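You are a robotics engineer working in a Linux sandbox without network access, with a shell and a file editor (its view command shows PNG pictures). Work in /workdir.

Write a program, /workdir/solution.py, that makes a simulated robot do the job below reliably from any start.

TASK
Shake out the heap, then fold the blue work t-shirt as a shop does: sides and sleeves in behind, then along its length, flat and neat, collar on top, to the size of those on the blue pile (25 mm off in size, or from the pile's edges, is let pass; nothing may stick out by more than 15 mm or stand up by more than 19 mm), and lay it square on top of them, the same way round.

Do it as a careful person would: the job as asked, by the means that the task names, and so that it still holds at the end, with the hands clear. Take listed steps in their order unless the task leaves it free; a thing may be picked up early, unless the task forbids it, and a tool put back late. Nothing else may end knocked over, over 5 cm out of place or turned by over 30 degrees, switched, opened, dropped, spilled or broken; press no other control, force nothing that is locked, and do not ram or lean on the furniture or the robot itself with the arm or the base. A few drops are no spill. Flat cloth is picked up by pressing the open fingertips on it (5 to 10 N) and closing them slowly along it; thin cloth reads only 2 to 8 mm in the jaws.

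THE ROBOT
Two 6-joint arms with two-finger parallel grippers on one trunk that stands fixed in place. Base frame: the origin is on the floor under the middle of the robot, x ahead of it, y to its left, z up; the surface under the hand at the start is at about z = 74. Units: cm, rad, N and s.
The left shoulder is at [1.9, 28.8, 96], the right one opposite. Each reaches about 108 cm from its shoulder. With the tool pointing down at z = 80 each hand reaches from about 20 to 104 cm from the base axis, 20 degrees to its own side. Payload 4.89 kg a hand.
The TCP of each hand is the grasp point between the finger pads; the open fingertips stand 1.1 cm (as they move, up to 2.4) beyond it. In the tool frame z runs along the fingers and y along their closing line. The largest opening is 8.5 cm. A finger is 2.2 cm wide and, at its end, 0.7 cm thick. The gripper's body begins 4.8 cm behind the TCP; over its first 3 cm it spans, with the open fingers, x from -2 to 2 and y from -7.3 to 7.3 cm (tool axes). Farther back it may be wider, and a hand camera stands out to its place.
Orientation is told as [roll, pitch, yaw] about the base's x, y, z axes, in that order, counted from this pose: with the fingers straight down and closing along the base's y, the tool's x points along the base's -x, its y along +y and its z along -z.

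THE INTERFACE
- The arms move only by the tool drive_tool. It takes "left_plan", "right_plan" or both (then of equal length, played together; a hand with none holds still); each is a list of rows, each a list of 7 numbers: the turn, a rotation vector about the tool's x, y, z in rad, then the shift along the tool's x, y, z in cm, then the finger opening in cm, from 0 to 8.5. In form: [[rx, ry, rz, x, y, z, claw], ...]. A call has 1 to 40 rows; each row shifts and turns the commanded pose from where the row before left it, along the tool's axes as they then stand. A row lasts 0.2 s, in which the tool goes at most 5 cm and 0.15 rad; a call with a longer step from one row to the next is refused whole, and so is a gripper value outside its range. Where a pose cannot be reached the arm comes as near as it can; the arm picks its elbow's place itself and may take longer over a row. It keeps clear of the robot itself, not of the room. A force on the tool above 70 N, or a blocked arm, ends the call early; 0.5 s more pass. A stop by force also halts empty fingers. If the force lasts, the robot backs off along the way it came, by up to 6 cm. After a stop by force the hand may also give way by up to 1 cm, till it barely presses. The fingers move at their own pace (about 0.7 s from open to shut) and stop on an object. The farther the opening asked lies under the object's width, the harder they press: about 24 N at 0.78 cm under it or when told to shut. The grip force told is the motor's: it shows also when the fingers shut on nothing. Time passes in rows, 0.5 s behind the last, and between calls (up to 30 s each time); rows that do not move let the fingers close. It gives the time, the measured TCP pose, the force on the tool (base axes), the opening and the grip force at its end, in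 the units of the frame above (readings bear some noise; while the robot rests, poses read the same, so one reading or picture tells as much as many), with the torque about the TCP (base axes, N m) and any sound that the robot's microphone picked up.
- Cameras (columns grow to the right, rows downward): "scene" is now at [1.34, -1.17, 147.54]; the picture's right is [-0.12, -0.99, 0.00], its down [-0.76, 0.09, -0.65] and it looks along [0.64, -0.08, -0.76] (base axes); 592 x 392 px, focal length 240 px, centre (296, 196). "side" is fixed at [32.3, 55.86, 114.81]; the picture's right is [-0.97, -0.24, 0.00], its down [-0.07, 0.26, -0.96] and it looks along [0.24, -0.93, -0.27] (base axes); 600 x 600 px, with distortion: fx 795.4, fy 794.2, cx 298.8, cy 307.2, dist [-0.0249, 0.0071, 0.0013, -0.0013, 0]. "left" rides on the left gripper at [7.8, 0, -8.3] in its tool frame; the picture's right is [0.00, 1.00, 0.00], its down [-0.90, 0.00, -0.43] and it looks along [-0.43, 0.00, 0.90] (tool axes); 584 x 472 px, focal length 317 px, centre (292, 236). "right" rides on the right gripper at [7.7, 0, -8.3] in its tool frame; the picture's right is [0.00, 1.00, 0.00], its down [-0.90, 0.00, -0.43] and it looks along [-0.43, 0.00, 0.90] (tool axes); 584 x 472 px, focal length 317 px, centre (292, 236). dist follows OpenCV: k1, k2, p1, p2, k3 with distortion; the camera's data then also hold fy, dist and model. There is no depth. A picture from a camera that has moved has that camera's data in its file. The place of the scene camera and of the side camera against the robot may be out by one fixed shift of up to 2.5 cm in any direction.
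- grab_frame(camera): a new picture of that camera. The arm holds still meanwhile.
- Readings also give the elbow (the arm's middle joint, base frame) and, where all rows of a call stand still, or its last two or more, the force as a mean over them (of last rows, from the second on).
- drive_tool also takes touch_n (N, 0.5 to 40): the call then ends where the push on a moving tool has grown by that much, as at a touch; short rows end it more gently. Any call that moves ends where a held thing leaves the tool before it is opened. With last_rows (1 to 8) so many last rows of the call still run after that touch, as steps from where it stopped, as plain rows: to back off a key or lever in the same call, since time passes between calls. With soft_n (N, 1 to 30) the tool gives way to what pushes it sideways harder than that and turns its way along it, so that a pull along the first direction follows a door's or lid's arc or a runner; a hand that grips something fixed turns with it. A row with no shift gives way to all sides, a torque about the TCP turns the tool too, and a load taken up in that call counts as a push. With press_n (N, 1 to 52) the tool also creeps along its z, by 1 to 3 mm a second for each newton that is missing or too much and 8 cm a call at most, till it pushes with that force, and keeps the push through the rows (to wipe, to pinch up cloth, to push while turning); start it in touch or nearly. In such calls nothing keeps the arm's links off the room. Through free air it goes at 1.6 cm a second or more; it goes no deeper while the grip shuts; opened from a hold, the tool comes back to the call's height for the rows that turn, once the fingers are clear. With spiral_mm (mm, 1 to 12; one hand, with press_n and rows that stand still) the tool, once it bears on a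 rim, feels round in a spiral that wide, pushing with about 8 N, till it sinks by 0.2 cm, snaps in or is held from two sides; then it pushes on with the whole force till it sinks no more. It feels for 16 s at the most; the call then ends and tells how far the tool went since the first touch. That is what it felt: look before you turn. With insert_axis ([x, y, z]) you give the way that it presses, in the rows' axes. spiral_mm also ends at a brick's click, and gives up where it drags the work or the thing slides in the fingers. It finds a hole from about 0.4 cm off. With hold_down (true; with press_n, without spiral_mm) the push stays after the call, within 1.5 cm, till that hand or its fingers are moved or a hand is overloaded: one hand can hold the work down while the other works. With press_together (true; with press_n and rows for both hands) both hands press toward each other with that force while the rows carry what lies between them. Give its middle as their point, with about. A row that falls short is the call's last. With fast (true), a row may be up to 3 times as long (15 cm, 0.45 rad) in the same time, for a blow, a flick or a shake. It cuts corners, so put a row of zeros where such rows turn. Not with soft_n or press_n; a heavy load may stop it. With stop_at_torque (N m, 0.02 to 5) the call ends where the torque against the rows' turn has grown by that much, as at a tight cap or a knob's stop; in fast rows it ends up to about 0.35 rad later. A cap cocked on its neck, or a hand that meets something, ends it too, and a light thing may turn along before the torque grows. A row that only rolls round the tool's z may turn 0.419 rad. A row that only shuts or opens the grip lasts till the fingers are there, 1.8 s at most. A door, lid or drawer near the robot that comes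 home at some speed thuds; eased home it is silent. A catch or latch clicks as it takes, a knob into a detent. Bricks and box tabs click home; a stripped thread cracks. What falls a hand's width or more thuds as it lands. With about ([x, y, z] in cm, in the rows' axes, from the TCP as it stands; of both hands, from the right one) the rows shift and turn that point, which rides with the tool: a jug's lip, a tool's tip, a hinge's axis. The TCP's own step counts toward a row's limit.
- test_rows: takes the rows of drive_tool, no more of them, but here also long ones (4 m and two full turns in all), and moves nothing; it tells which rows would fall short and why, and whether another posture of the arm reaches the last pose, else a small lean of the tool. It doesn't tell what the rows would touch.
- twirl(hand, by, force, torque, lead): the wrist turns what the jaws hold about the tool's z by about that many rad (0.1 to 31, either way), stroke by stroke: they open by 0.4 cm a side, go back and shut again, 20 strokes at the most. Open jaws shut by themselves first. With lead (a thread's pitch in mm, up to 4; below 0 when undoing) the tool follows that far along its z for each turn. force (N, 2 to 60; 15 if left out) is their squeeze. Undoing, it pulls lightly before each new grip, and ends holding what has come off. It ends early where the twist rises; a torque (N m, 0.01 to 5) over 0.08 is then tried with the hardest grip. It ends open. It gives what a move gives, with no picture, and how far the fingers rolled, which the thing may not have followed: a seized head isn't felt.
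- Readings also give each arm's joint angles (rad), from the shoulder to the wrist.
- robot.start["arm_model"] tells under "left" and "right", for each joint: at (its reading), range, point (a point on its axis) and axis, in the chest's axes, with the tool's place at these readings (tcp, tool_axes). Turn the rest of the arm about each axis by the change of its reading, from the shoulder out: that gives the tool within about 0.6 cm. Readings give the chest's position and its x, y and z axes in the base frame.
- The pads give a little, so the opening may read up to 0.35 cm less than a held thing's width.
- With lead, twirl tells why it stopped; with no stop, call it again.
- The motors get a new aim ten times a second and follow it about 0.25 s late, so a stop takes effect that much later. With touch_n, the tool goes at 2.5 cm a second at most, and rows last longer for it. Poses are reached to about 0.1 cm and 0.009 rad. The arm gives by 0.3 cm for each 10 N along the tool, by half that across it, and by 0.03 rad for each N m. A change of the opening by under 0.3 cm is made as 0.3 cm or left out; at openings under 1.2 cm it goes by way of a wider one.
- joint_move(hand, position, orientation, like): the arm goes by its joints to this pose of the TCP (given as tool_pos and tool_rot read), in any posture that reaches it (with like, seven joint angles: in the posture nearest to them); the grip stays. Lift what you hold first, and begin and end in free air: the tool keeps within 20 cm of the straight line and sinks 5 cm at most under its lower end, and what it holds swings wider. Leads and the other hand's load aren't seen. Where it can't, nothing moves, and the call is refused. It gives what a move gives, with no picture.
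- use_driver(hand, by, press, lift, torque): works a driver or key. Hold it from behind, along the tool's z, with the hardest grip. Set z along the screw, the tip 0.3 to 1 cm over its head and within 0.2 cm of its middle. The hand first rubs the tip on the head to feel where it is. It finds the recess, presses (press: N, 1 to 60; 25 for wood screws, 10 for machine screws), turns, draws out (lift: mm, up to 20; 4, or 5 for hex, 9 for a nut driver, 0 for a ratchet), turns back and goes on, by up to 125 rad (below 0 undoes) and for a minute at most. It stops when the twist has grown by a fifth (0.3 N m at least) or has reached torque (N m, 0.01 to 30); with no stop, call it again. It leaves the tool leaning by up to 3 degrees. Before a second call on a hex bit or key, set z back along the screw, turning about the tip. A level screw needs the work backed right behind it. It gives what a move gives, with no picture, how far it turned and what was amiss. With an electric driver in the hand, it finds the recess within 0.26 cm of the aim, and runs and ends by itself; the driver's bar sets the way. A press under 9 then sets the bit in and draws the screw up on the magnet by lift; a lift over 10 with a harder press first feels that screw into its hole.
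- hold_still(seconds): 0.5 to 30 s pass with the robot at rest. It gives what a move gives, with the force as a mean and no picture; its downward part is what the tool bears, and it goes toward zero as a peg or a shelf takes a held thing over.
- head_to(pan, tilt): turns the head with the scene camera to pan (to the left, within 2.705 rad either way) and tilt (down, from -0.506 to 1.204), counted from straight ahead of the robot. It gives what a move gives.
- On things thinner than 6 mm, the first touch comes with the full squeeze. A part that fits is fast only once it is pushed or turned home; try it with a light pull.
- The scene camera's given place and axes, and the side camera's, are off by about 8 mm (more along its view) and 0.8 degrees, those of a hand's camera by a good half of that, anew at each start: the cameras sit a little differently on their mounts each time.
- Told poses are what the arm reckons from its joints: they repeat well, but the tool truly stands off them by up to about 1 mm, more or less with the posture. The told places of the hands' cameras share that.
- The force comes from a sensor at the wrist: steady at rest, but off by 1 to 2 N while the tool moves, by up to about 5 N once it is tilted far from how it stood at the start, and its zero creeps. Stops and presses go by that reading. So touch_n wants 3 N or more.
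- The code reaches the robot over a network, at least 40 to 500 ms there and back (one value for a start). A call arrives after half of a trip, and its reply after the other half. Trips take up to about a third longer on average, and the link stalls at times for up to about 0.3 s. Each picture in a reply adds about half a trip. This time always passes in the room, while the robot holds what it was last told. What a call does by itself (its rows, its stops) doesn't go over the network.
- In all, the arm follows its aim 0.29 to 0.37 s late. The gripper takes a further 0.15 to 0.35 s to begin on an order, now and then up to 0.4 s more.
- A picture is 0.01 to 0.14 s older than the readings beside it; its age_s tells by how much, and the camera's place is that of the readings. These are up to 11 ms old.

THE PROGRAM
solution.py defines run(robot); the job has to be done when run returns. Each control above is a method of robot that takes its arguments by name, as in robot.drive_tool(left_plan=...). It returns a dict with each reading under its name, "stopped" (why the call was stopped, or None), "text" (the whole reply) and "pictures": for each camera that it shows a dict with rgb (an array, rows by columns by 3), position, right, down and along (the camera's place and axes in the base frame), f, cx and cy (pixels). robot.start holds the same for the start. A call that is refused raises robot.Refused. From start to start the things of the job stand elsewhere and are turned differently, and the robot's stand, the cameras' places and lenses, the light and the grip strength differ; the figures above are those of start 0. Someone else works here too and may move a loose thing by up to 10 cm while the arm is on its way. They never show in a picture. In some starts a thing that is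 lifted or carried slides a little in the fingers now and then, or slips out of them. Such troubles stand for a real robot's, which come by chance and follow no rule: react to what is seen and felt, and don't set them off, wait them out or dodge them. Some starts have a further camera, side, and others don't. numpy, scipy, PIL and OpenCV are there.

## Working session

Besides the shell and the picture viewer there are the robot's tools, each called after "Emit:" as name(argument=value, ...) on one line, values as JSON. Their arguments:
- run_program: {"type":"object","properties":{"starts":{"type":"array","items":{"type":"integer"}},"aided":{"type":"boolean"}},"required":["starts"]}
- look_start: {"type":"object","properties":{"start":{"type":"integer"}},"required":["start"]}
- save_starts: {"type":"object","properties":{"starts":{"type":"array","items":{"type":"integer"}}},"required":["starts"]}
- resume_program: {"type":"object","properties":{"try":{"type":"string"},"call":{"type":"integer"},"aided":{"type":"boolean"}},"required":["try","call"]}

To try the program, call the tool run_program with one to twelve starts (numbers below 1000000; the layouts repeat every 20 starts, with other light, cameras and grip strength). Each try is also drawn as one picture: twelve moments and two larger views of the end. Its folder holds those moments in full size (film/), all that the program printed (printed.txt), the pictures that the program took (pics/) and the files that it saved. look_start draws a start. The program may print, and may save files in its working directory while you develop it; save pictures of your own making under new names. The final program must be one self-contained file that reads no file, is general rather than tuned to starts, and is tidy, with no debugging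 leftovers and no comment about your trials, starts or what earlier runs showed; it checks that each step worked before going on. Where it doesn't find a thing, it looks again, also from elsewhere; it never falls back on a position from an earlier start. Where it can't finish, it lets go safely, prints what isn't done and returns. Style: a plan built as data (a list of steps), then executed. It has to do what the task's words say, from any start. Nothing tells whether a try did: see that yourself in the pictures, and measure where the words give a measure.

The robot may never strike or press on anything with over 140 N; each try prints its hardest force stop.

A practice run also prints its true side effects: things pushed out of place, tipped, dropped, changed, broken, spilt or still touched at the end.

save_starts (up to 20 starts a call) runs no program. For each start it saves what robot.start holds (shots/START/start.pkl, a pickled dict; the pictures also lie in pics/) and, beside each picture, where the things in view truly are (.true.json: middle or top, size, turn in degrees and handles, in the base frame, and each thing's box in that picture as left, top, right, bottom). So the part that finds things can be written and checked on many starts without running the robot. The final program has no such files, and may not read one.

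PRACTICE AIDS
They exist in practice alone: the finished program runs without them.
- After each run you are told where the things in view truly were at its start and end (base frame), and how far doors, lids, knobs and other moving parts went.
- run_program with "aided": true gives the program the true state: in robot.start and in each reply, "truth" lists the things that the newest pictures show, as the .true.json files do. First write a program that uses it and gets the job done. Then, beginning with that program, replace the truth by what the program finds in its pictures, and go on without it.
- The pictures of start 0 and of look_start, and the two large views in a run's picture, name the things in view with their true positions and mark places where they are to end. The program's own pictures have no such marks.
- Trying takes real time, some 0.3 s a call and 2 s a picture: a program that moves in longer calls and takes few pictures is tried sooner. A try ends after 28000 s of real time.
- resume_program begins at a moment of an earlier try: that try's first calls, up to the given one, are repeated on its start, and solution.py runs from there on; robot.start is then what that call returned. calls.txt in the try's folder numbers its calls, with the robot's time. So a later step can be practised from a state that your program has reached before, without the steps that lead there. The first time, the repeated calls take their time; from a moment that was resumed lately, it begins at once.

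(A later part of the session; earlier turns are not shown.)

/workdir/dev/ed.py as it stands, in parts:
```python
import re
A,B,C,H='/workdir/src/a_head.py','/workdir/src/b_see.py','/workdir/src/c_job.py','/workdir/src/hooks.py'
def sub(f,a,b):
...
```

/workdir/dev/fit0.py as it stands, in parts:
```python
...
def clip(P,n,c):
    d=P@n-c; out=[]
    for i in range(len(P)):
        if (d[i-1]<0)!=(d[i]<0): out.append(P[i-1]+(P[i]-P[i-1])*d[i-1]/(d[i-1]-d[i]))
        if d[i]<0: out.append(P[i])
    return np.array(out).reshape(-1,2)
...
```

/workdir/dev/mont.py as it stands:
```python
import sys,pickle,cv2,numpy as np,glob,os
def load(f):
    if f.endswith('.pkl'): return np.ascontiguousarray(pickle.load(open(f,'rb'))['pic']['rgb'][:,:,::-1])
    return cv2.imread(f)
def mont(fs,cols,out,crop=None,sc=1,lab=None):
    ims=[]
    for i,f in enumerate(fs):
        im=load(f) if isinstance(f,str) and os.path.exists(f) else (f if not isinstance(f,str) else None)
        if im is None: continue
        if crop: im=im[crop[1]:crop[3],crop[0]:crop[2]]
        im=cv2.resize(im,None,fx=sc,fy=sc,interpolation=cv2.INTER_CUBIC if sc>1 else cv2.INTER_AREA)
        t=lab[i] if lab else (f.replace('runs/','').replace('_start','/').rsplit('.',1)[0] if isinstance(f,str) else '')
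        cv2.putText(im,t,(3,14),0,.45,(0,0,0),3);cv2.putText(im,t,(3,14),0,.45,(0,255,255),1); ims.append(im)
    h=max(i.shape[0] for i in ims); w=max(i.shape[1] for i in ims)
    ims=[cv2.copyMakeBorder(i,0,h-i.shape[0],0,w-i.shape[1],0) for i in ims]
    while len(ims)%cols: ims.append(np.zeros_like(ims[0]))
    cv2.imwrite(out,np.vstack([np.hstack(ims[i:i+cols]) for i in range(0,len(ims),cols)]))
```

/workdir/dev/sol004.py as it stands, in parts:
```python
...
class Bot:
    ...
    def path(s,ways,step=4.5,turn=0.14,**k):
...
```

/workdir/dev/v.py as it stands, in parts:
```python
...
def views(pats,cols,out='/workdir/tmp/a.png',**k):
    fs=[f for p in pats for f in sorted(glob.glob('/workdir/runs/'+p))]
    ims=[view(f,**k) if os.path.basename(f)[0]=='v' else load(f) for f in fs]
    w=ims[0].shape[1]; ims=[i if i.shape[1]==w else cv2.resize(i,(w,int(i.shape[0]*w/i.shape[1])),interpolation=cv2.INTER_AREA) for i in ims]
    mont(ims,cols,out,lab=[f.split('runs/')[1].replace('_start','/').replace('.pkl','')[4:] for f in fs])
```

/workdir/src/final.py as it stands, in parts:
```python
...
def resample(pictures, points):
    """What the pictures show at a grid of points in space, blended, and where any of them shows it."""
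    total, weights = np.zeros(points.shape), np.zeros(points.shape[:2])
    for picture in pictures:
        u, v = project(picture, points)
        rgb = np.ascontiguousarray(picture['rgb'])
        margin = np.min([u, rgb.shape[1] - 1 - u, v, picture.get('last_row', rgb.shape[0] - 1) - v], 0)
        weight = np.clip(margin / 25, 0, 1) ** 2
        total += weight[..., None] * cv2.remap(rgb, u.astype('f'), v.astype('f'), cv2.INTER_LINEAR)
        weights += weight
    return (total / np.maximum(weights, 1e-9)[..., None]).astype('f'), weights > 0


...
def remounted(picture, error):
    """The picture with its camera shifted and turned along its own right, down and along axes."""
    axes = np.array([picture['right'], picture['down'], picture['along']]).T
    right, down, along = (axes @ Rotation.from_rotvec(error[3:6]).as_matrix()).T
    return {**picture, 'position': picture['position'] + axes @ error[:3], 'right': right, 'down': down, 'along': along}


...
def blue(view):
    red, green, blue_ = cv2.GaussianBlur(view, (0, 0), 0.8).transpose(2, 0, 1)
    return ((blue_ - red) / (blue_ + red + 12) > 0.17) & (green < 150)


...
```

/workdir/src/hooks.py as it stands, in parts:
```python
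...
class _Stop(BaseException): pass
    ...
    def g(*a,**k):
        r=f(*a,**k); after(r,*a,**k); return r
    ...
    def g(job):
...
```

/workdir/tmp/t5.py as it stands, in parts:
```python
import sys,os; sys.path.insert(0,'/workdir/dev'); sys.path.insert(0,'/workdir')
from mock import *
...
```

```bash
cd /workdir; sed -n '/STEP take_hem/,$p' runs/011*/log.txt | cut -c1-230;  python -c "import sys; sys.path.insert(0,'dev'); from v import *; views(['011*/v*lay_face*','011*/v*scene*','011*/v*fold_sides*','011*/v*fold_len*','011*/v*pile*'],4,sc=1.35,y=(-48,24),x=(28,110))"
```

```text
STEP take_hem None
#29 t=121.2 dt=3.5 n=5 r=3 |[58.7,-8.9,115.8] w=8.53 F=[-1,0,0] |[38.1,-38.0,132.0] w=4.08 F=[0,0,0] 
#31 t=123.6 dt=2.4 n=2 r=2 |[62.8,-9.1,120.0] w=8.53 F=[1,-1,0] |[38.0,-38.0,132.0] w=4.08 F=[0,1,0] 
  pairs ((2.8,[[51.2,-39.0],[50.8,8.8]]),(2.09,[[101.0,-48.2],[100.2,19.0]]),(2.06,[[96.8,-49.5],[100.2,19.0]]))
  pinch (left,right) (([51.8,7.8],-3.13),([52.1,-37.9],3.15))
#33 t=128.1 dt=4.5 n=15 r=10 |[51.9,7.8,76.9] w=4.0 F=[0,0,0] |[52.2,-37.8,77.0] w=4.05 F=[0,0,0] 
#34 t=135.4 dt=7.3 n=8 r=83 |[51.9,7.8,76.6] w=0.28 F=[-1,-3,7] |[52.2,-37.7,76.6] w=0.45 F=[1,2,7] 
#35 t=138.6 dt=3.2 n=10 r=37 |[46.2,18.7,149.9] w=0.28 F=[0,-1,-1] |[46.3,-23.0,149.6] w=0.25 F=[0,2,-1] 
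#36 t=140.8 dt=2.2 n=20 r=13 |[46.2,21.3,149.8] w=0.28 F=[1,-3,0] |[46.3,-25.7,149.7] w=0.25 F=[0,4,-1] stopped in row 4 (left hand): the force on the tool changed by as much as was asked; the c
#37 t=144.2 dt=3.4 n=12 r=19 |[46.0,20.9,150.0] w=0.28 F=[0,-2,0] |[46.1,-24.8,150.0] w=0.25 F=[1,3,-1] 
#38 pic scene [149.9,[[46.7,-23.5,147.7],[46.3,19.5,149.3],[49.3,24.5,92.6],[43.6,-25.9,93.3]],[48.1,-3.3,83.7],0.1]
  hang (63.75,True) 45.72 print True
STEP lay_face_down None
#39 t=154.3 dt=10.1 n=40 r=70 |[82.9,20.4,92.0] w=3.48 F=[0,0,1] |[98.1,-10.3,77.7] w=0.25 F=[0,1,1] 
#40 t=156.7 dt=2.4 n=7 r=14 |[83.0,20.3,92.0] w=3.48 F=[0,0,0] |[89.3,-31.2,92.0] w=3.55 F=[0,0,0] 
#41 t=159.1 dt=2.4 n=6 r=2 |[58.5,-9.0,116.0] w=8.47 F=[0,0,0] |[38.0,-38.0,131.9] w=4.05 F=[0,0,0] 
#42 pic left [77.1,[[99.3,-8.3,75.1],[98.1,-0.7,75.8],[46.1,20.7,74.1],[50.6,-34.1,76.2]],[36.3,-12.4,74.2],0.76]
#43 t=160.6 dt=1.5 n=2 r=1 |[62.7,-9.0,120.2] w=8.47 F=[1,0,0] |[38.0,-38.0,132.0] w=4.05 F=[0,0,0] 
  neck (F(34.3,-13.0,7.8deg,0.0x0.0),0.17)
SETBACK lay_face_down the shirt lies face up
STEP fold_sides F(34.3,-13.0,7.3deg,68.4x0.0)
#45 t=163.1 dt=2.5 n=6 r=3 |[38.1,45.9,132.1] w=4.0 F=[0,0,0] |[38.0,-37.9,132.0] w=4.05 F=[0,0,0] 
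  scene [-1.8,7.6,2.0,-0.1,8.5,-15.7]
#47 t=164.6 dt=1.5 n=1 r=1 |[38.0,46.1,132.1] w=4.0 F=[0,0,0] |[38.0,-37.9,132.0] w=4.05 F=[0,0,0] 
  pinch (right) (([50.5,17.7],0.13))
#48 t=167.4 dt=2.8 n=10 r=6 |[38.0,46.1,132.1] w=4.0 F=[0,0,0] |[50.5,17.6,77.0] w=3.55 F=[0,1,0] 
#49 t=170.8 dt=3.4 n=8 r=29 |[38.0,46.1,132.1] w=4.0 F=[0,0,0] |[50.5,17.7,76.8] w=0.35 F=[0,-1,6] 
#50 t=173.5 dt=2.7 n=8 r=24 |[38.0,46.1,132.1] w=4.0 F=[0,0,0] |[54.2,-10.4,77.1] w=0.33 F=[2,2,1] 
#51 pic scene [77.5,[[99.3,-8.3,75.1],[97.9,-0.7,75.6],[50.5,-7.2,75.9],[50.6,-34.1,76.3]],[36.2,-13.0,74.2],0.66]
  edges ((12.8,21.2),(13.4,25.7),(14.0,27.0),(14.6,28.2),(15.2,6.0),(15.7,14.1),(15.7,16.1),(14.7,14.0),(13.2,12.7))
#52 t=175.3 dt=1.8 n=1 r=12 |[38.0,46.1,132.1] w=4.0 F=[0,0,0] |[53.0,-11.7,77.2] w=0.33 F=[3,2,1] 
#53 pic scene [77.6,[[99.1,-8.4,74.9],[97.2,0.1,75.6],[49.3,-8.6,75.9],[50.7,-34.2,76.3]],[35.9,-14.0,74.2],0.64]
  edges ((12.0,21.2),(12.4,25.7),(12.8,29.4),(13.4,21.0),(14.1,8.3),(14.9,17.4),(15.3,16.2),(14.7,13.8),(13.7,12.7))
#54 t=178.3 dt=3.0 n=4 r=20 |[38.0,46.1,132.1] w=4.0 F=[0,0,0] |[53.2,-13.8,86.5] w=3.52 F=[2,2,0] 
#55 t=180.5 dt=2.2 n=5 r=5 |[38.0,46.1,132.1] w=4.0 F=[0,0,0] |[38.2,-38.0,132.0] w=4.05 F=[0,1,0] 
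  pinch (left) (([54.5,-37.0],0.13))
#56 t=183.9 dt=3.4 n=12 r=8 |[54.1,-37.1,77.3] w=3.52 F=[0,0,1] |[38.2,-38.1,132.0] w=4.05 F=[0,1,0] 
#57 t=191.6 dt=7.7 n=8 r=68 |[54.3,-37.1,76.9] w=0.45 F=[2,1,8] |[38.2,-38.1,132.1] w=4.05 F=[0,1,0] 
#58 t=194.1 dt=2.5 n=7 r=29 |[51.4,-12.7,77.4] w=0.4 F=[0,-1,4] |[38.2,-38.1,132.0] w=4.05 F=[0,0,0] 
#59 pic scene [77.5,[[98.9,-8.7,74.8],[96.8,0.6,75.6],[49.7,-7.6,76.1],[48.4,-11.0,76.5]],[36.8,-14.5,74.6],0.55]
  edges ((10.9,14.2),(11.6,14.3),(12.5,14.7),(8.6,15.0),(-2.7,15.2),(0.0,15.4),(15.5,15.5),(15.0,14.2),(14.1,12.7))
#60 t=196.1 dt=2.0 n=2 r=18 |[50.2,-10.9,77.3] w=0.4 F=[1,-1,4] |[38.2,-38.1,132.0] w=4.05 F=[0,0,0] 
#61 pic scene [77.4,[[98.2,-9.1,74.8],[96.6,0.3,75.6],[48.9,-5.7,76.0],[47.3,-9.2,76.4]],[35.5,-12.6,74.2],0.55]
  edges ((13.5,12.2),(13.8,12.5),(15.7,12.8),(10.3,13.3),(0.4,14.0),(3.8,14.5),(15.7,14.8),(15.0,13.8),(13.8,12.8))
#62 t=199.9 dt=3.8 n=4 r=41 |[50.0,-9.0,86.6] w=3.52 F=[0,0,0] |[38.2,-38.1,132.0] w=4.05 F=[0,0,0] 
#63 t=201.9 dt=2.0 n=3 r=4 |[58.4,-9.0,116.1] w=8.53 F=[0,0,-1] |[38.0,-38.0,132.0] w=4.05 F=[1,0,0] 
#64 pic left [78.0,[[97.9,-9.4,74.7],[96.6,0.2,75.6],[49.2,-3.7,75.8],[47.8,-6.9,77.0]],[35.7,-10.7,74.2],0.55]
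#65 t=203.4 dt=1.5 n=2 r=2 |[62.8,-9.0,120.2] w=8.53 F=[1,-1,0] |[38.0,-38.0,132.0] w=4.05 F=[0,0,0] 
  neck (F(33.5,-10.3,6.3deg,0.0x0.0),0.59)
  collar (F(33.6,-11.5,6.3deg,66.9x30.2),0.59) ((13.9,11.2),(14.5,12.1),(14.6,12.8),(14.7,13.5),(14.7,14.1),(15.0,15.0),(15.4,15.4),(15.6,15.6),(15.0,15.3),(14.3,14.4))
SETBACK fold_sides the sides have not folded in evenly
STEP fold_length F(33.6,-11.5,6.3deg,66.9x30.2)
  pinch (left,right) (([97.0,7.4],0.12),([99.8,-16.6],0.12))
#67 t=207.2 dt=3.8 n=11 r=12 |[97.1,7.5,77.4] w=4.53 F=[1,0,0] |[99.7,-16.7,77.3] w=4.53 F=[0,1,0] 
#68 t=210.9 dt=3.7 n=8 r=55 |[97.5,7.5,76.9] w=0.35 F=[0,-3,7] |[99.9,-16.6,76.9] w=0.35 F=[-1,3,7] 
#69 t=215.4 dt=4.5 n=16 r=92 |[40.0,2.6,78.1] w=0.35 F=[1,0,0] |[43.0,-23.9,78.2] w=0.33 F=[2,2,0] 
#70 t=218.3 dt=2.9 n=6 r=47 |[39.5,6.5,91.6] w=2.55 F=[0,0,0] |[43.4,-27.9,91.8] w=2.52 F=[0,0,0] 
#71 t=221.6 dt=3.3 n=10 r=5 |[58.6,-9.1,115.9] w=8.53 F=[0,0,-1] |[38.2,-37.9,132.0] w=4.05 F=[0,0,0] 
#72 pic left [79.3,[[44.9,-20.1,75.0],[42.7,5.1,75.7],[48.8,-3.3,75.2],[47.1,-7.0,76.7]],[35.1,-10.0,74.2],0.34]
#73 t=223.1 dt=1.5 n=2 r=2 |[62.8,-9.0,120.2] w=8.53 F=[1,0,0] |[38.0,-37.9,132.0] w=4.05 F=[0,0,-1] 
  neck (F(33.3,-9.0,4.8deg,0.0x0.0),0.68)
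  collar (F(33.5,-11.2,4.8deg,36.6x35.2),0.68) ((15.2,11.1),(17.0,15.7),(16.5,16.9),(17.4,17.9),(18.3,17.8))
SETBACK fold_length the folded shirt is not the size of the pile
STEP lay_on_pile F(33.5,-11.2,4.8deg,36.6x35.2)
#75 t=225.4 dt=2.3 n=5 r=4 |[64.0,44.1,115.4] w=8.53 F=[0,0,0] |[38.0,-38.0,132.0] w=4.05 F=[0,0,0] 
#77 t=227.0 dt=1.6 n=2 r=2 |[68.6,44.1,118.1] w=8.53 F=[0,0,0] |[38.0,-38.0,131.9] w=4.05 F=[0,0,0] 
  neck (F(77.4,49.3,195.0deg,0.0x0.0),0.46)
  collar (F(77.6,48.8,195.0deg,35.8x27.5),0.46) ((14.0,14.0),(13.9,13.9),(13.6,13.6),(13.4,13.1),(13.5,13.2))
  pile F(77.6,48.8,195.0deg,35.8x27.5) 77.83
  pinch (left,right) (([39.7,2.8],-3.06),([41.9,-23.2],3.23))
#79 t=231.4 dt=4.4 n=15 r=13 |[40.0,2.9,76.9] w=6.05 F=[0,0,1] |[42.0,-23.3,77.3] w=6.05 F=[0,0,0] 
#80 t=238.7 dt=7.3 n=8 r=121 |[40.1,2.7,76.8] w=0.75 F=[0,-3,9] |[42.0,-23.2,76.9] w=0.4 F=[-1,3,8] 
#81 t=244.8 dt=6.1 n=26 r=96 |[37.9,51.4,113.4] w=0.65 F=[2,-7,-1] |[45.1,26.8,112.9] w=0.4 F=[0,9,0] 
#82 t=249.0 dt=4.2 n=15 r=79 |[67.6,59.5,81.9] w=0.65 F=[3,-21,0] |[73.9,34.8,81.7] w=0.25 F=[-3,23,2] 
#83 t=252.7 dt=3.7 n=5 r=69 |[63.7,62.9,94.1] w=4.53 F=[0,-1,0] |[72.2,31.4,94.0] w=4.47 F=[1,3,0] 
#84 t=256.1 dt=3.4 n=8 r=7 |[64.0,44.3,115.3] w=8.53 F=[-1,0,-1] |[37.9,-37.9,132.1] w=4.0 F=[0,0,0] 
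#85 pic left [84.0,[[67.1,40.3,79.5],[68.2,66.4,75.1],[60.0,53.1,80.9],[29.6,50.5,68.3]],[60.7,54.5,81.1],0.34]
#86 t=257.7 dt=1.6 n=2 r=2 |[68.4,44.3,118.1] w=8.53 F=[0,0,0] |[38.1,-38.0,132.0] w=4.0 F=[0,1,0] 
#88 t=259.2 dt=1.5 n=2 r=2 |[64.0,44.2,115.3] w=8.53 F=[-1,0,0] |[38.0,-38.0,132.0] w=4.0 F=[0,0,0] 
#90 t=261.7 dt=2.5 n=2 r=3 |[68.5,44.1,118.1] w=8.53 F=[0,0,0] |[38.0,-38.0,132.0] w=4.0 F=[0,0,0] 
#92 t=264.2 dt=2.5 n=6 r=3 |[60.4,15.3,85.0] w=8.53 F=[1,-1,0] |[38.0,-38.0,132.0] w=4.0 F=[0,0,-1] 
#94 t=265.7 dt=1.5 n=2 r=2 |[60.4,15.4,100.0] w=8.53 F=[1,-1,0] |[38.0,-38.0,132.0] w=4.0 F=[0,1,-1] 
#95 t=268.0 dt=2.3 n=7 r=3 |[48.3,29.3,85.3] w=2.0 F=[0,0,0] |[38.0,-38.0,132.0] w=4.0 F=[0,0,0] 
#96 t=271.5 dt=3.5 n=6 r=20 |[48.2,29.3,80.1] w=2.05 F=[0,0,3] |[38.0,-38.0,132.0] w=4.0 F=[0,0,0] stopped in row 6 (left hand): the force on the tool changed by as much as was asked; the c
#97 t=272.7 dt=1.2 n=1 r=9 |[48.3,29.4,89.0] w=2.0 F=[0,0,0] |[38.0,-38.0,132.0] w=4.0 F=[0,0,0] 
#98 pic left [84.0,[[67.1,40.3,79.5],[68.2,66.4,75.1],[60.0,53.1,80.9],[29.6,50.5,68.3]],[60.7,54.4,81.1],0.34]
#99 t=274.4 dt=1.7 n=3 r=2 |[45.4,40.2,85.3] w=2.0 F=[0,0,0] |[38.0,-38.0,132.0] w=4.0 F=[0,0,0] 
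#100 t=277.4 dt=3.0 n=6 r=72 |[45.4,40.2,80.9] w=2.0 F=[-1,0,3] |[38.0,-38.0,132.0] w=4.0 F=[0,0,0] stopped in row 6 (left hand): the force on the tool changed by as much as was asked; the c
#101 t=278.5 dt=1.1 n=1 r=33 |[45.3,40.2,89.7] w=2.0 F=[0,0,0] |[38.0,-38.0,132.0] w=4.0 F=[0,0,0] 
#102 pic left [83.9,[[67.0,40.3,79.5],[68.2,66.4,75.1],[60.0,53.1,80.9],[29.7,50.4,68.2]],[60.7,54.5,81.1],0.34]
#103 t=280.2 dt=1.7 n=3 r=9 |[42.6,50.9,85.3] w=2.0 F=[1,0,0] |[38.0,-38.0,132.0] w=4.0 F=[1,0,0] 
#104 t=283.3 dt=3.1 n=6 r=47 |[42.6,51.0,80.8] w=2.0 F=[-1,0,3] |[38.0,-38.0,132.0] w=4.0 F=[0,1,0] stopped in row 6 (left hand): the force on the tool changed by as much as was asked; the c
#105 t=284.3 dt=1.0 n=1 r=14 |[42.5,50.9,89.7] w=2.0 F=[0,0,0] |[38.0,-38.0,132.0] w=4.0 F=[0,0,0] 
#106 pic left [83.9,[[67.0,40.3,79.5],[68.2,66.4,75.1],[60.0,53.1,80.9],[29.7,50.3,68.1]],[60.6,54.5,81.1],0.34]
#107 t=286.4 dt=2.1 n=4 r=3 |[64.1,44.1,115.2] w=8.53 F=[-1,0,-1] |[38.0,-38.0,132.0] w=4.0 F=[0,0,0] 
#109 t=288.2 dt=1.8 n=2 r=2 |[68.4,44.3,118.1] w=8.53 F=[0,-1,0] |[38.0,-38.0,132.0] w=4.0 F=[0,0,0] 
#111 t=290.6 dt=2.4 n=6 r=3 |[60.3,15.3,85.0] w=8.53 F=[1,-1,1] |[38.0,-38.0,132.0] w=4.0 F=[1,0,0] 
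#113 t=293.0 dt=2.4 n=6 r=4 |[38.0,46.1,131.8] w=4.0 F=[0,0,0] |[38.1,-38.0,132.0] w=4.0 F=[0,1,0] 
```

View /workdir/tmp/a.png

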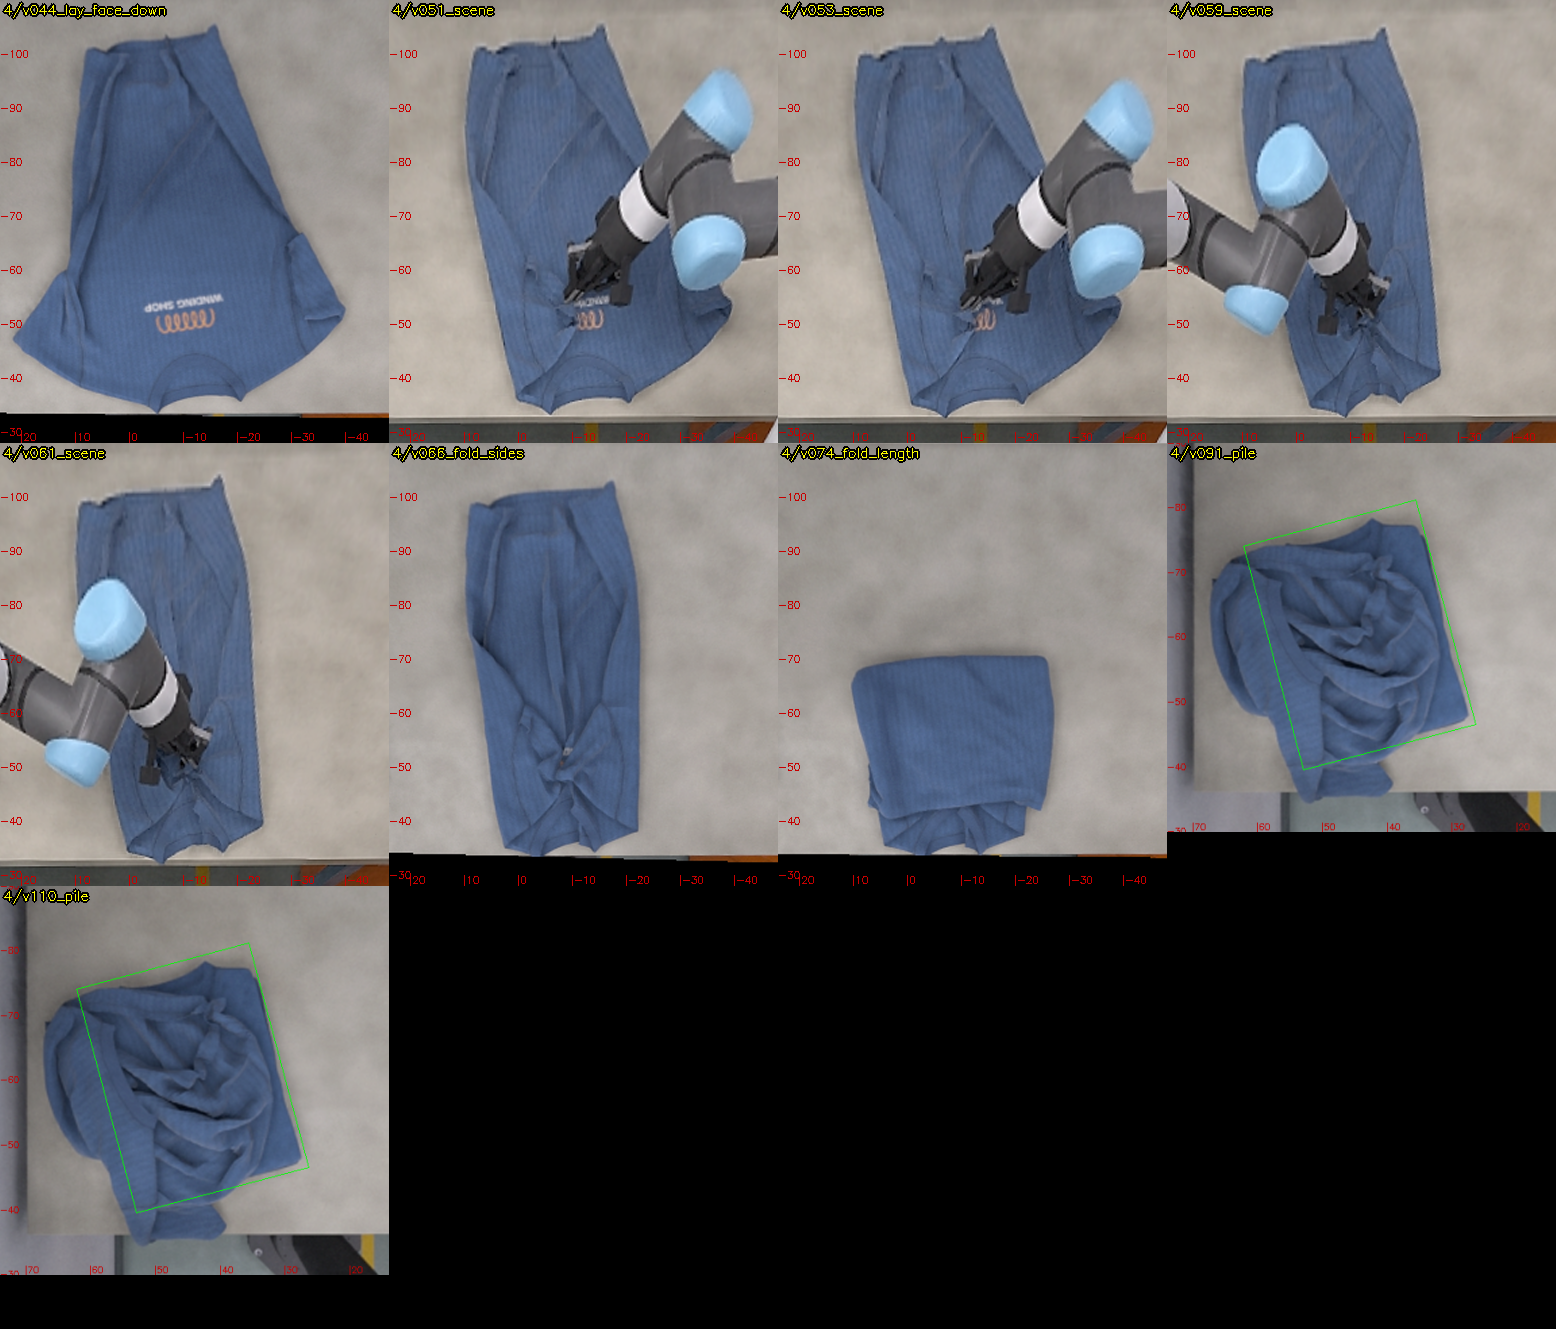

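```bash
cd /workdir; cat > dev/zoom.py <<'E'
import sys,pickle,glob; sys.path.insert(0,'/workdir/src'); sys.path.insert(0,'/workdir/dev')
from final import *
from mont import mont
def zoom(run,ns,x=(30,106),y=(-42,26),z=75,k=9,gain=2.2):
    ps=[]
    for n in ns:
        d=pickle.load(open(glob.glob(f'/workdir/runs/{run}/p{n:03d}.pkl')[0],'rb')); p=d['pic']
        if d.get('mount') is not None: p=remounted(p,d['mount'])
        if p['f']>300 and p['f']<400: p['last_row']=p['cy']+.12*p['f']
        ps.append(p)
    X,Y=np.meshgrid(np.arange(x[1],x[0],-1/k),np.arange(y[1],y[0],-1/k),indexing='ij')
    v,ok=resample(ps,np.dstack([X,Y,X*0+z])); b=blue(v); g=v.mean(2); m=np.median(g[b])
    im=np.where(b[...,None],np.clip(128+(g-m)/m*128*gain,0,255)[...,None]*[1,.95,.85],v[...,::-1]).astype('u1').copy()
    for a in range(30,110,10): cv2.putText(im,f'-{a}',(0,int((x[1]-a)*k)+3),0,.4,(0,0,200),1)
    for a in range(-50,80,10): cv2.putText(im,f'|{a}',(int((y[1]-a)*k)-1,im.shape[0]-3),0,.4,(0,0,200),1)
    return im
E
python -c "
import sys; sys.path.insert(0,'dev')
from zoom import *
mont([zoom('011*',n,k=10) for n in ((42,44),(64,66))],2,'tmp/a.png')
import glob
fs=sorted(glob.glob('runs/011*/s0*.jpg')); print([f[-8:] for f in fs])
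ims=[cv2.imread(f)[280:600] for f in fs if f[-7:-4] in ('050','054','058','062','069','070')]
mont(ims,2,'tmp/b.png')"
```

```text
['s048.jpg', 's049.jpg', 's050.jpg', 's052.jpg', 's054.jpg', 's056.jpg', 's057.jpg', 's058.jpg', 's060.jpg', 's062.jpg', 's067.jpg', 's068.jpg', 's069.jpg', 's070.jpg']
```

View /workdir/tmp/a.png

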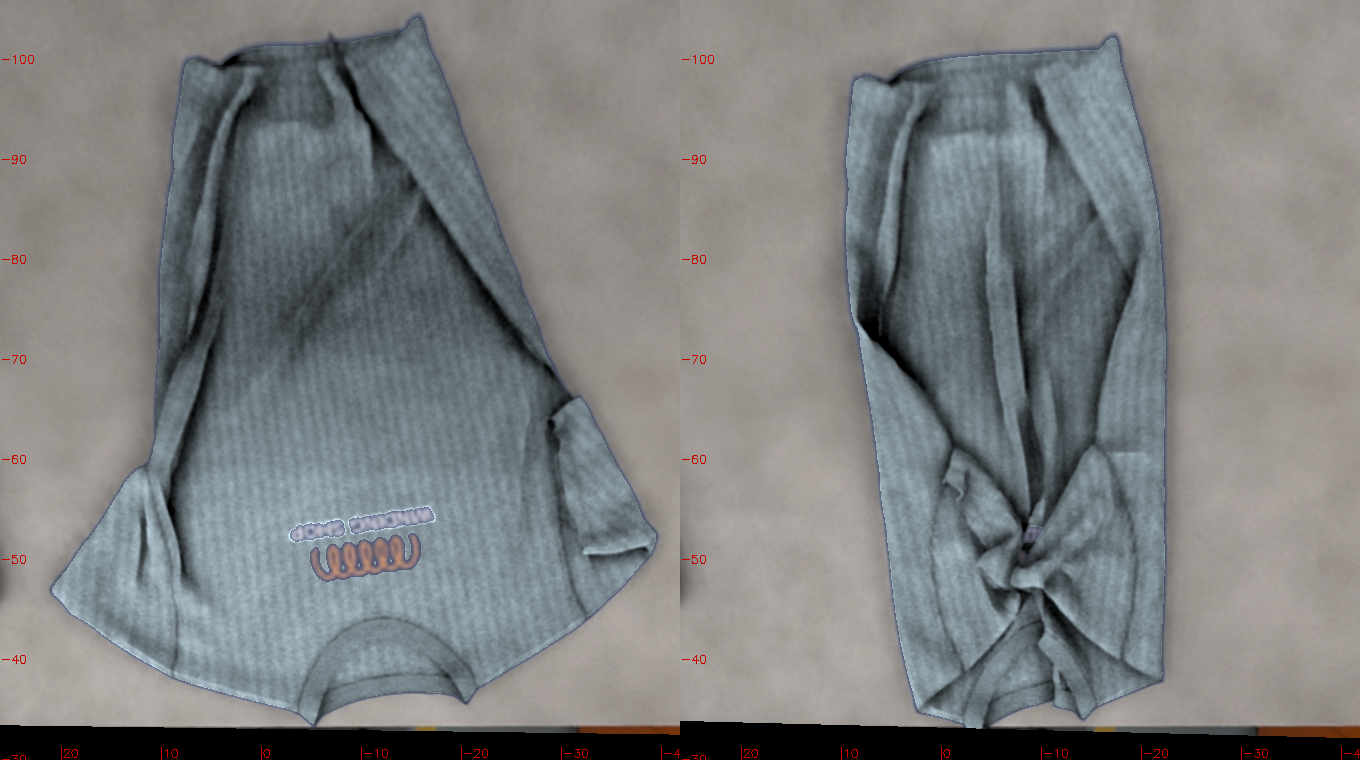

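View /workdir/tmp/b.png

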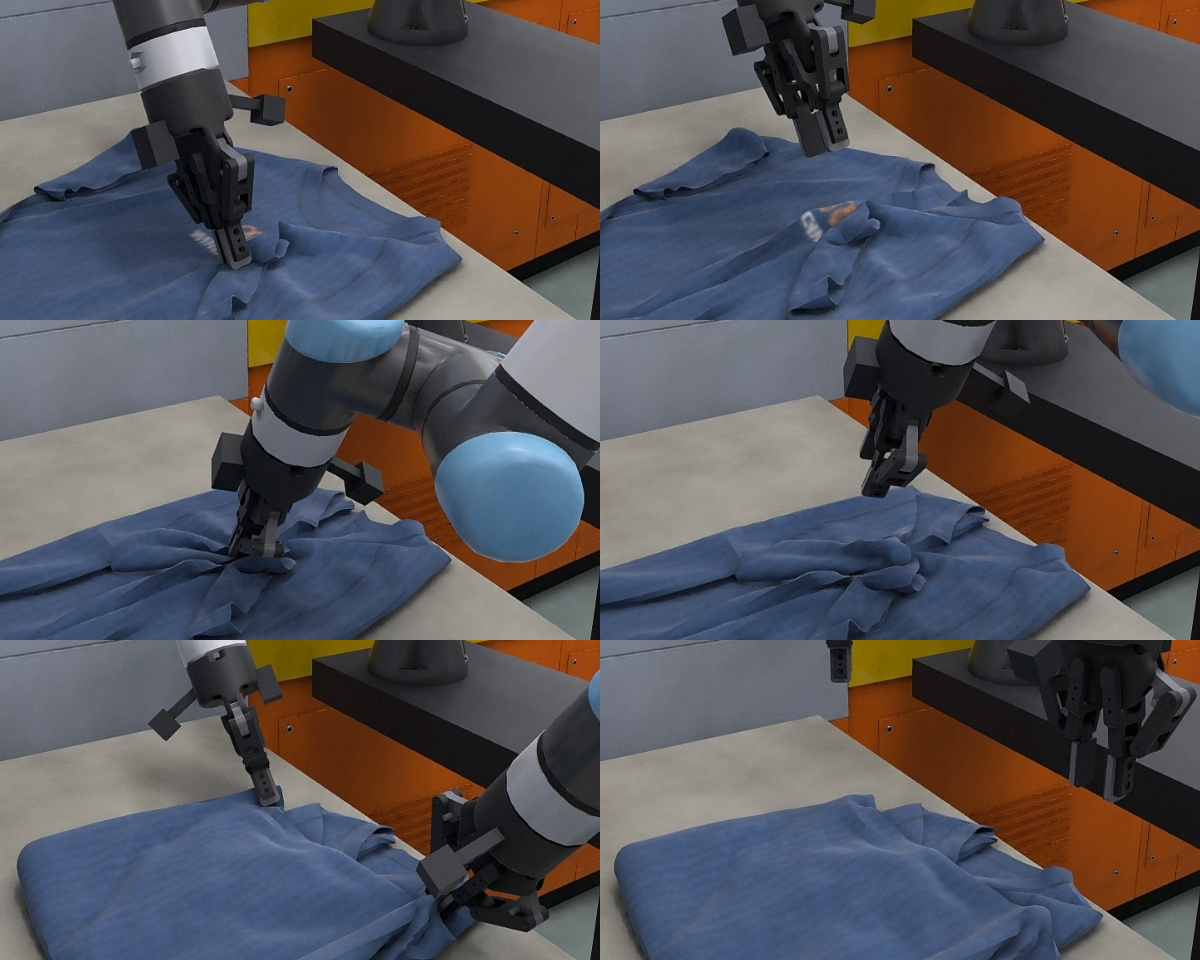

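```bash
cd /workdir; cat mk.sh; wc -l src/*.py; cat src/a_head.py
```

```text
#!/bin/bash
# usage: mk.sh [extra python lines for practice]
cd /workdir; cat src/a_head.py src/b_see.py src/c_job.py > src/final.py; cat src/final.py src/hooks.py > solution.py; for l in "$@"; do echo "$l" >> solution.py; done
  259 src/a_head.py
  200 src/b_see.py
  432 src/c_job.py
  891 src/final.py
   91 src/hooks.py
 1873 total
"""Shakes out a heaped t-shirt, folds it to the size of the pile beside it and lays it on that pile.

Lengths are in cm and angles in rad, in the robot's base frame. On a shirt, "along" counts from the
collar's points toward the hem and "across" from the middle line.
"""
from dataclasses import dataclass
from itertools import combinations
from typing import Callable

import cv2
import numpy as np
from scipy import ndimage, optimize
from scipy.spatial.transform import Rotation

HANDS = ('left', 'right')
SIDE = {'left': 1, 'right': -1}
OTHER = {'left': 'right', 'right': 'left'}
BENCH_Z = 74.0
BENCH_X = (33.0, 108.0)
BENCH_Y = (-54.0, 70.0)
FINGERTIP = 2.4                                 # beyond the TCP, with the jaws shut


class Setback(Exception):
    """A step has not come off; the message says what was seen or felt."""


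def expect(condition, otherwise):
    if not condition:
        raise Setback(otherwise)


def size(v):
    return np.linalg.norm(v, axis=-1)


def unit(v):
    return np.asarray(v, float) / max(size(v), 1e-9)


def heading(angle):
    return np.array([np.cos(angle), np.sin(angle)])


def angle_of(v):
    return float(np.arctan2(v[1], v[0]))


def left_of(v):
    return np.array([-v[1], v[0]])


def nearest_angle(angle, middle, period=2 * np.pi):
    """The angle, give or take whole periods, that is nearest to middle."""
    return (angle - middle + period / 2) % period - period / 2 + middle


@dataclass
class Frame:
    """A place and a direction on the bench, with the length and width of what lies there."""
    origin: np.ndarray
    angle: float
    length: float = 0.0
    width: float = 0.0

    @property
    def axes(self):
        return np.array([heading(self.angle), left_of(heading(self.angle))])

    def at(self, along, across=0.0):
        return self.origin + np.array([along, across]) @ self.axes

    def local(self, points):
        return (points - self.origin) @ self.axes.T

    def covers(self, points, margin=0.0):
        offsets = np.abs(self.local(points) - [self.length / 2, 0])
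        return (offsets < np.array([self.length, self.width]) / 2 + margin).all(-1)


# ---------------------------------------------------------------- moving

DOWN = np.diag([-1.0, 1.0, -1.0])


def tool_axes(yaw, lean):
    """Tool axes for fingers turned by yaw, then tipped toward the horizontal vector lean."""
    return (Rotation.from_rotvec([lean[1], -lean[0], 0]) * Rotation.from_rotvec([0, 0, yaw])).as_matrix() @ DOWN


def arm_base(hand):
    return np.array([6.0, 42.0 * SIDE[hand]])


def arm_plane(hand, point, lean=(0, 0)):
    """The direction of the upright plane that an arm bends in, and how far out in it the wrist is."""
    wrist = np.asarray(point[:2]) - 24.2 * np.sin(size(lean)) * unit(lean) - arm_base(hand)
    aside = np.arcsin(min(13.3 / size(wrist), 1))
    return angle_of(wrist) + SIDE[hand] * aside, size(wrist) * np.cos(aside)


def stretch(hand, point, lean):
    """The distance from shoulder to wrist that a tool pose asks of an arm (81.7 cm is a straight arm)."""
    tilt = size(lean)
    direction, radius = arm_plane(hand, point, lean)
    tipped = np.arctan2(np.sin(tilt) * unit(lean) @ heading(direction), np.cos(tilt))
    return np.hypot(radius - 10 * np.cos(tipped), point[2] - 96 + 24.2 * np.cos(tilt) - 10 * np.sin(tipped))


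def lean_for(hand, point, wish=(0, 0)):
    """The lean nearest to wish that has a point in reach and keeps the wrist off the trunk and the walls."""
    out = np.asarray(point[:2]) - arm_base(hand)
    lean = np.array(wish, float)
    lean -= unit(out) * max(lean @ unit(out) - np.arcsin(np.clip((size(out) - 34) / 24.2, 0, 1)), 0)
    aside = point[1] * SIDE[hand] - (49 if hand == 'left' else 38)
    if aside > 0:
        lean[1] = SIDE[hand] * max(lean[1] * SIDE[hand], min(aside / 22, 0.8))
    if stretch(hand, point, lean) <= 78.5:
        return lean
    leans = np.linspace(lean, unit(out) * 1.2, 41)
    return leans[np.argmin([max(stretch(hand, point, each), 78.5) for each in leans])]


def within_reach(hand, point):
    """The point, drawn toward the arm's base as far as it must be."""
    out = np.r_[unit(np.asarray(point[:2]) - arm_base(hand)), 0]
    for _ in range(3):
        point = point - out * max(stretch(hand, point, lean_for(hand, point)) - 80.8, 0)
    return point


def room_for(points):
    """How much room is left with each hand at its point on the bench; below 0 if they cannot both get there."""
    lines = [np.linspace(arm_base(h), points[h], 25) for h in HANDS]
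    apart = size(lines[0][:, None] - lines[1][None]).min()
    return min(apart - 15, *(107 - size(points[h] - arm_base(h)) for h in HANDS))


def to(point=None, yaw=None, lean=None, claw=None, by=None):
    """One hand's aim. What is left out stays; at a new point the tool stands upright if it can."""
    return dict(point=point, yaw=yaw, lean=lean, claw=claw, by=by)


def tips_at(point, z, lean=(0, 0), **aim):
    """The aim that puts the shut fingertips at a point."""
    tilt = size(lean)
    return to([*(point - unit(lean) * FINGERTIP * np.sin(tilt)), z + FINGERTIP * np.cos(tilt)], lean=lean, **aim)


def parked(hand):
    return to([38, 46 if hand == 'left' else -38, 132], 0, claw=4)


def each(hands=HANDS, **aim):
    return {h: to(**aim) for h in hands}


class Arms:
    """Turns lists of waypoints into drive_tool rows. A waypoint is a dict: hand -> to(...), and
    optionally 'step' (cm a row) and 'rows' (at least so many)."""

    def __init__(self, robot):
        self.robot, self.reading = robot, robot.start
        self.claw = {h: 0.0 if self.width(h) < 1.2 else min(self.width(h), 8.5) for h in HANDS}
        self.yaw = {h: 0.0 for h in HANDS}
        self.half_turn = {h: 0.0 for h in HANDS}
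        self.mount_error = {camera: np.zeros(6) for camera in (*HANDS, 'scene')}

    def call(self, control, **arguments):
        reply = getattr(self.robot, control)(**arguments)
        if 'left_tool_pos' in reply:
            self.reading = reply
        return reply

    def picture(self, camera):
        return self.call('grab_frame', camera=camera)['pictures'][camera]

    def place(self, hand):
        return np.array(self.reading[hand + '_tool_pos'], float)

    def axes(self, hand):
        return Rotation.from_euler('xyz', self.reading[hand + '_tool_rot']).as_matrix() @ DOWN

    def width(self, hand):
        return self.reading[hand + '_grip_width']

    def holds(self, hand):
        return self.claw[hand] == 0 and self.width(hand) > 0.12

    def span(self):
        return size(self.place('left') - self.place('right'))

    def state(self, hand):
        """x, y, z, yaw, lean x, lean y, claw."""
        axes = self.axes(hand)
        lean = unit(axes[:2, 2]) * np.arccos(np.clip(-axes[2, 2], -1, 1))
        upright = Rotation.from_rotvec([-lean[1], lean[0], 0]).as_matrix() @ axes
        return np.r_[self.place(hand), nearest_angle(angle_of(-upright[:2, 0]), self.yaw[hand]), lean, self.claw[hand]]

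    def abreast(self, middle, z, span, angle=0.0, spin=np.pi / 2, inward=0.0, **way):
        """A waypoint for both hands, side by side across angle, with the fingers tipped inward. What they
        pinch trails behind them at spin 0, hangs at a quarter turn and lies ahead of them at a half turn."""
        line = Frame(np.asarray(middle, float), angle)
        return {**way, **{h: tips_at(line.at(0, SIDE[h] * span / 2), z - FINGERTIP, -SIDE[h] * inward * line.axes[1],
                                     yaw=angle - SIDE[h] * spin + self.half_turn[h]) for h in HANDS}}

    @staticmethod
    def _aim(hand, state, aim):
        state = state.copy()
        if aim['point'] is not None:
            state[:3], state[4:6] = aim['point'], 0
        if aim['by'] is not None:
            state[:3] += aim['by']
        for key, where in (('yaw', 3), ('lean', slice(4, 6)), ('claw', 6)):
            if aim[key] is not None:
                state[where] = aim[key]
        if aim['point'] is not None or (aim['by'] is not None and size(aim['by']) > 1):
            state[:3] = within_reach(hand, state[:3])
            state[4:6] = lean_for(hand, state[:3], state[4:6])
            middle = arm_plane(hand, state[:3], state[4:6])[0]
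            state[3] = np.clip(state[3], middle - 2.95, middle + 2.95)
        return state

    def _rows(self, hand, track):
        point, axes, rows = self.place(hand), self.axes(hand), []
        for state in track:
            new = tool_axes(state[3], state[4:6])
            row = np.r_[Rotation.from_matrix(axes.T @ new).as_rotvec(), axes.T @ (state[:3] - point), state[6]]
            rows.append(row.tolist())
            point, axes = state[:3], new
        self.yaw[hand], self.claw[hand] = track[-1][3], float(track[-1][6])
        return rows

    def move(self, waypoints, **options):
        """Plays the waypoints, in fast rows unless options are given. Returns whether a touch ended it."""
        step, turn = (4.0, 0.12) if options else (11.0, 0.33)
        hands = [h for h in HANDS if any(h in way for way in waypoints)]
        now, track = {h: self.state(h) for h in hands}, {h: [] for h in hands}
        for way in waypoints:
            aim = {h: self._aim(h, now[h], way.get(h, to())) for h in hands}
            changes = np.array([aim[h] - now[h] for h in hands])
            count = max(way.get('rows', 1), *size(changes[:, :3]) / way.get('step', step), *size(changes[:, 3:6]) / turn)
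            for h in hands:
                states = np.linspace(now[h], aim[h], int(np.ceil(count - 1e-6)) + 1)[1:]
                states[:, 6] = aim[h][6]
                track[h] += list(states)
            now = aim
        for first in range(0, len(track[hands[0]]), 40):
            part = {h: track[h][first:first + 40] for h in hands}
            plans = {h + '_plan': self._rows(h, part[h]) for h in hands}
            stopped = self.call('drive_tool', **plans, **(options or dict(fast=True)))['stopped']
            if stopped and 'touch_n' in options:
                return True
            expect(not stopped, stopped)
            for h in hands:
                expect(options or size(self.place(h) - part[h][-1][:3]) < 4, f'the {h} hand fell short of its aim')
        return False
```

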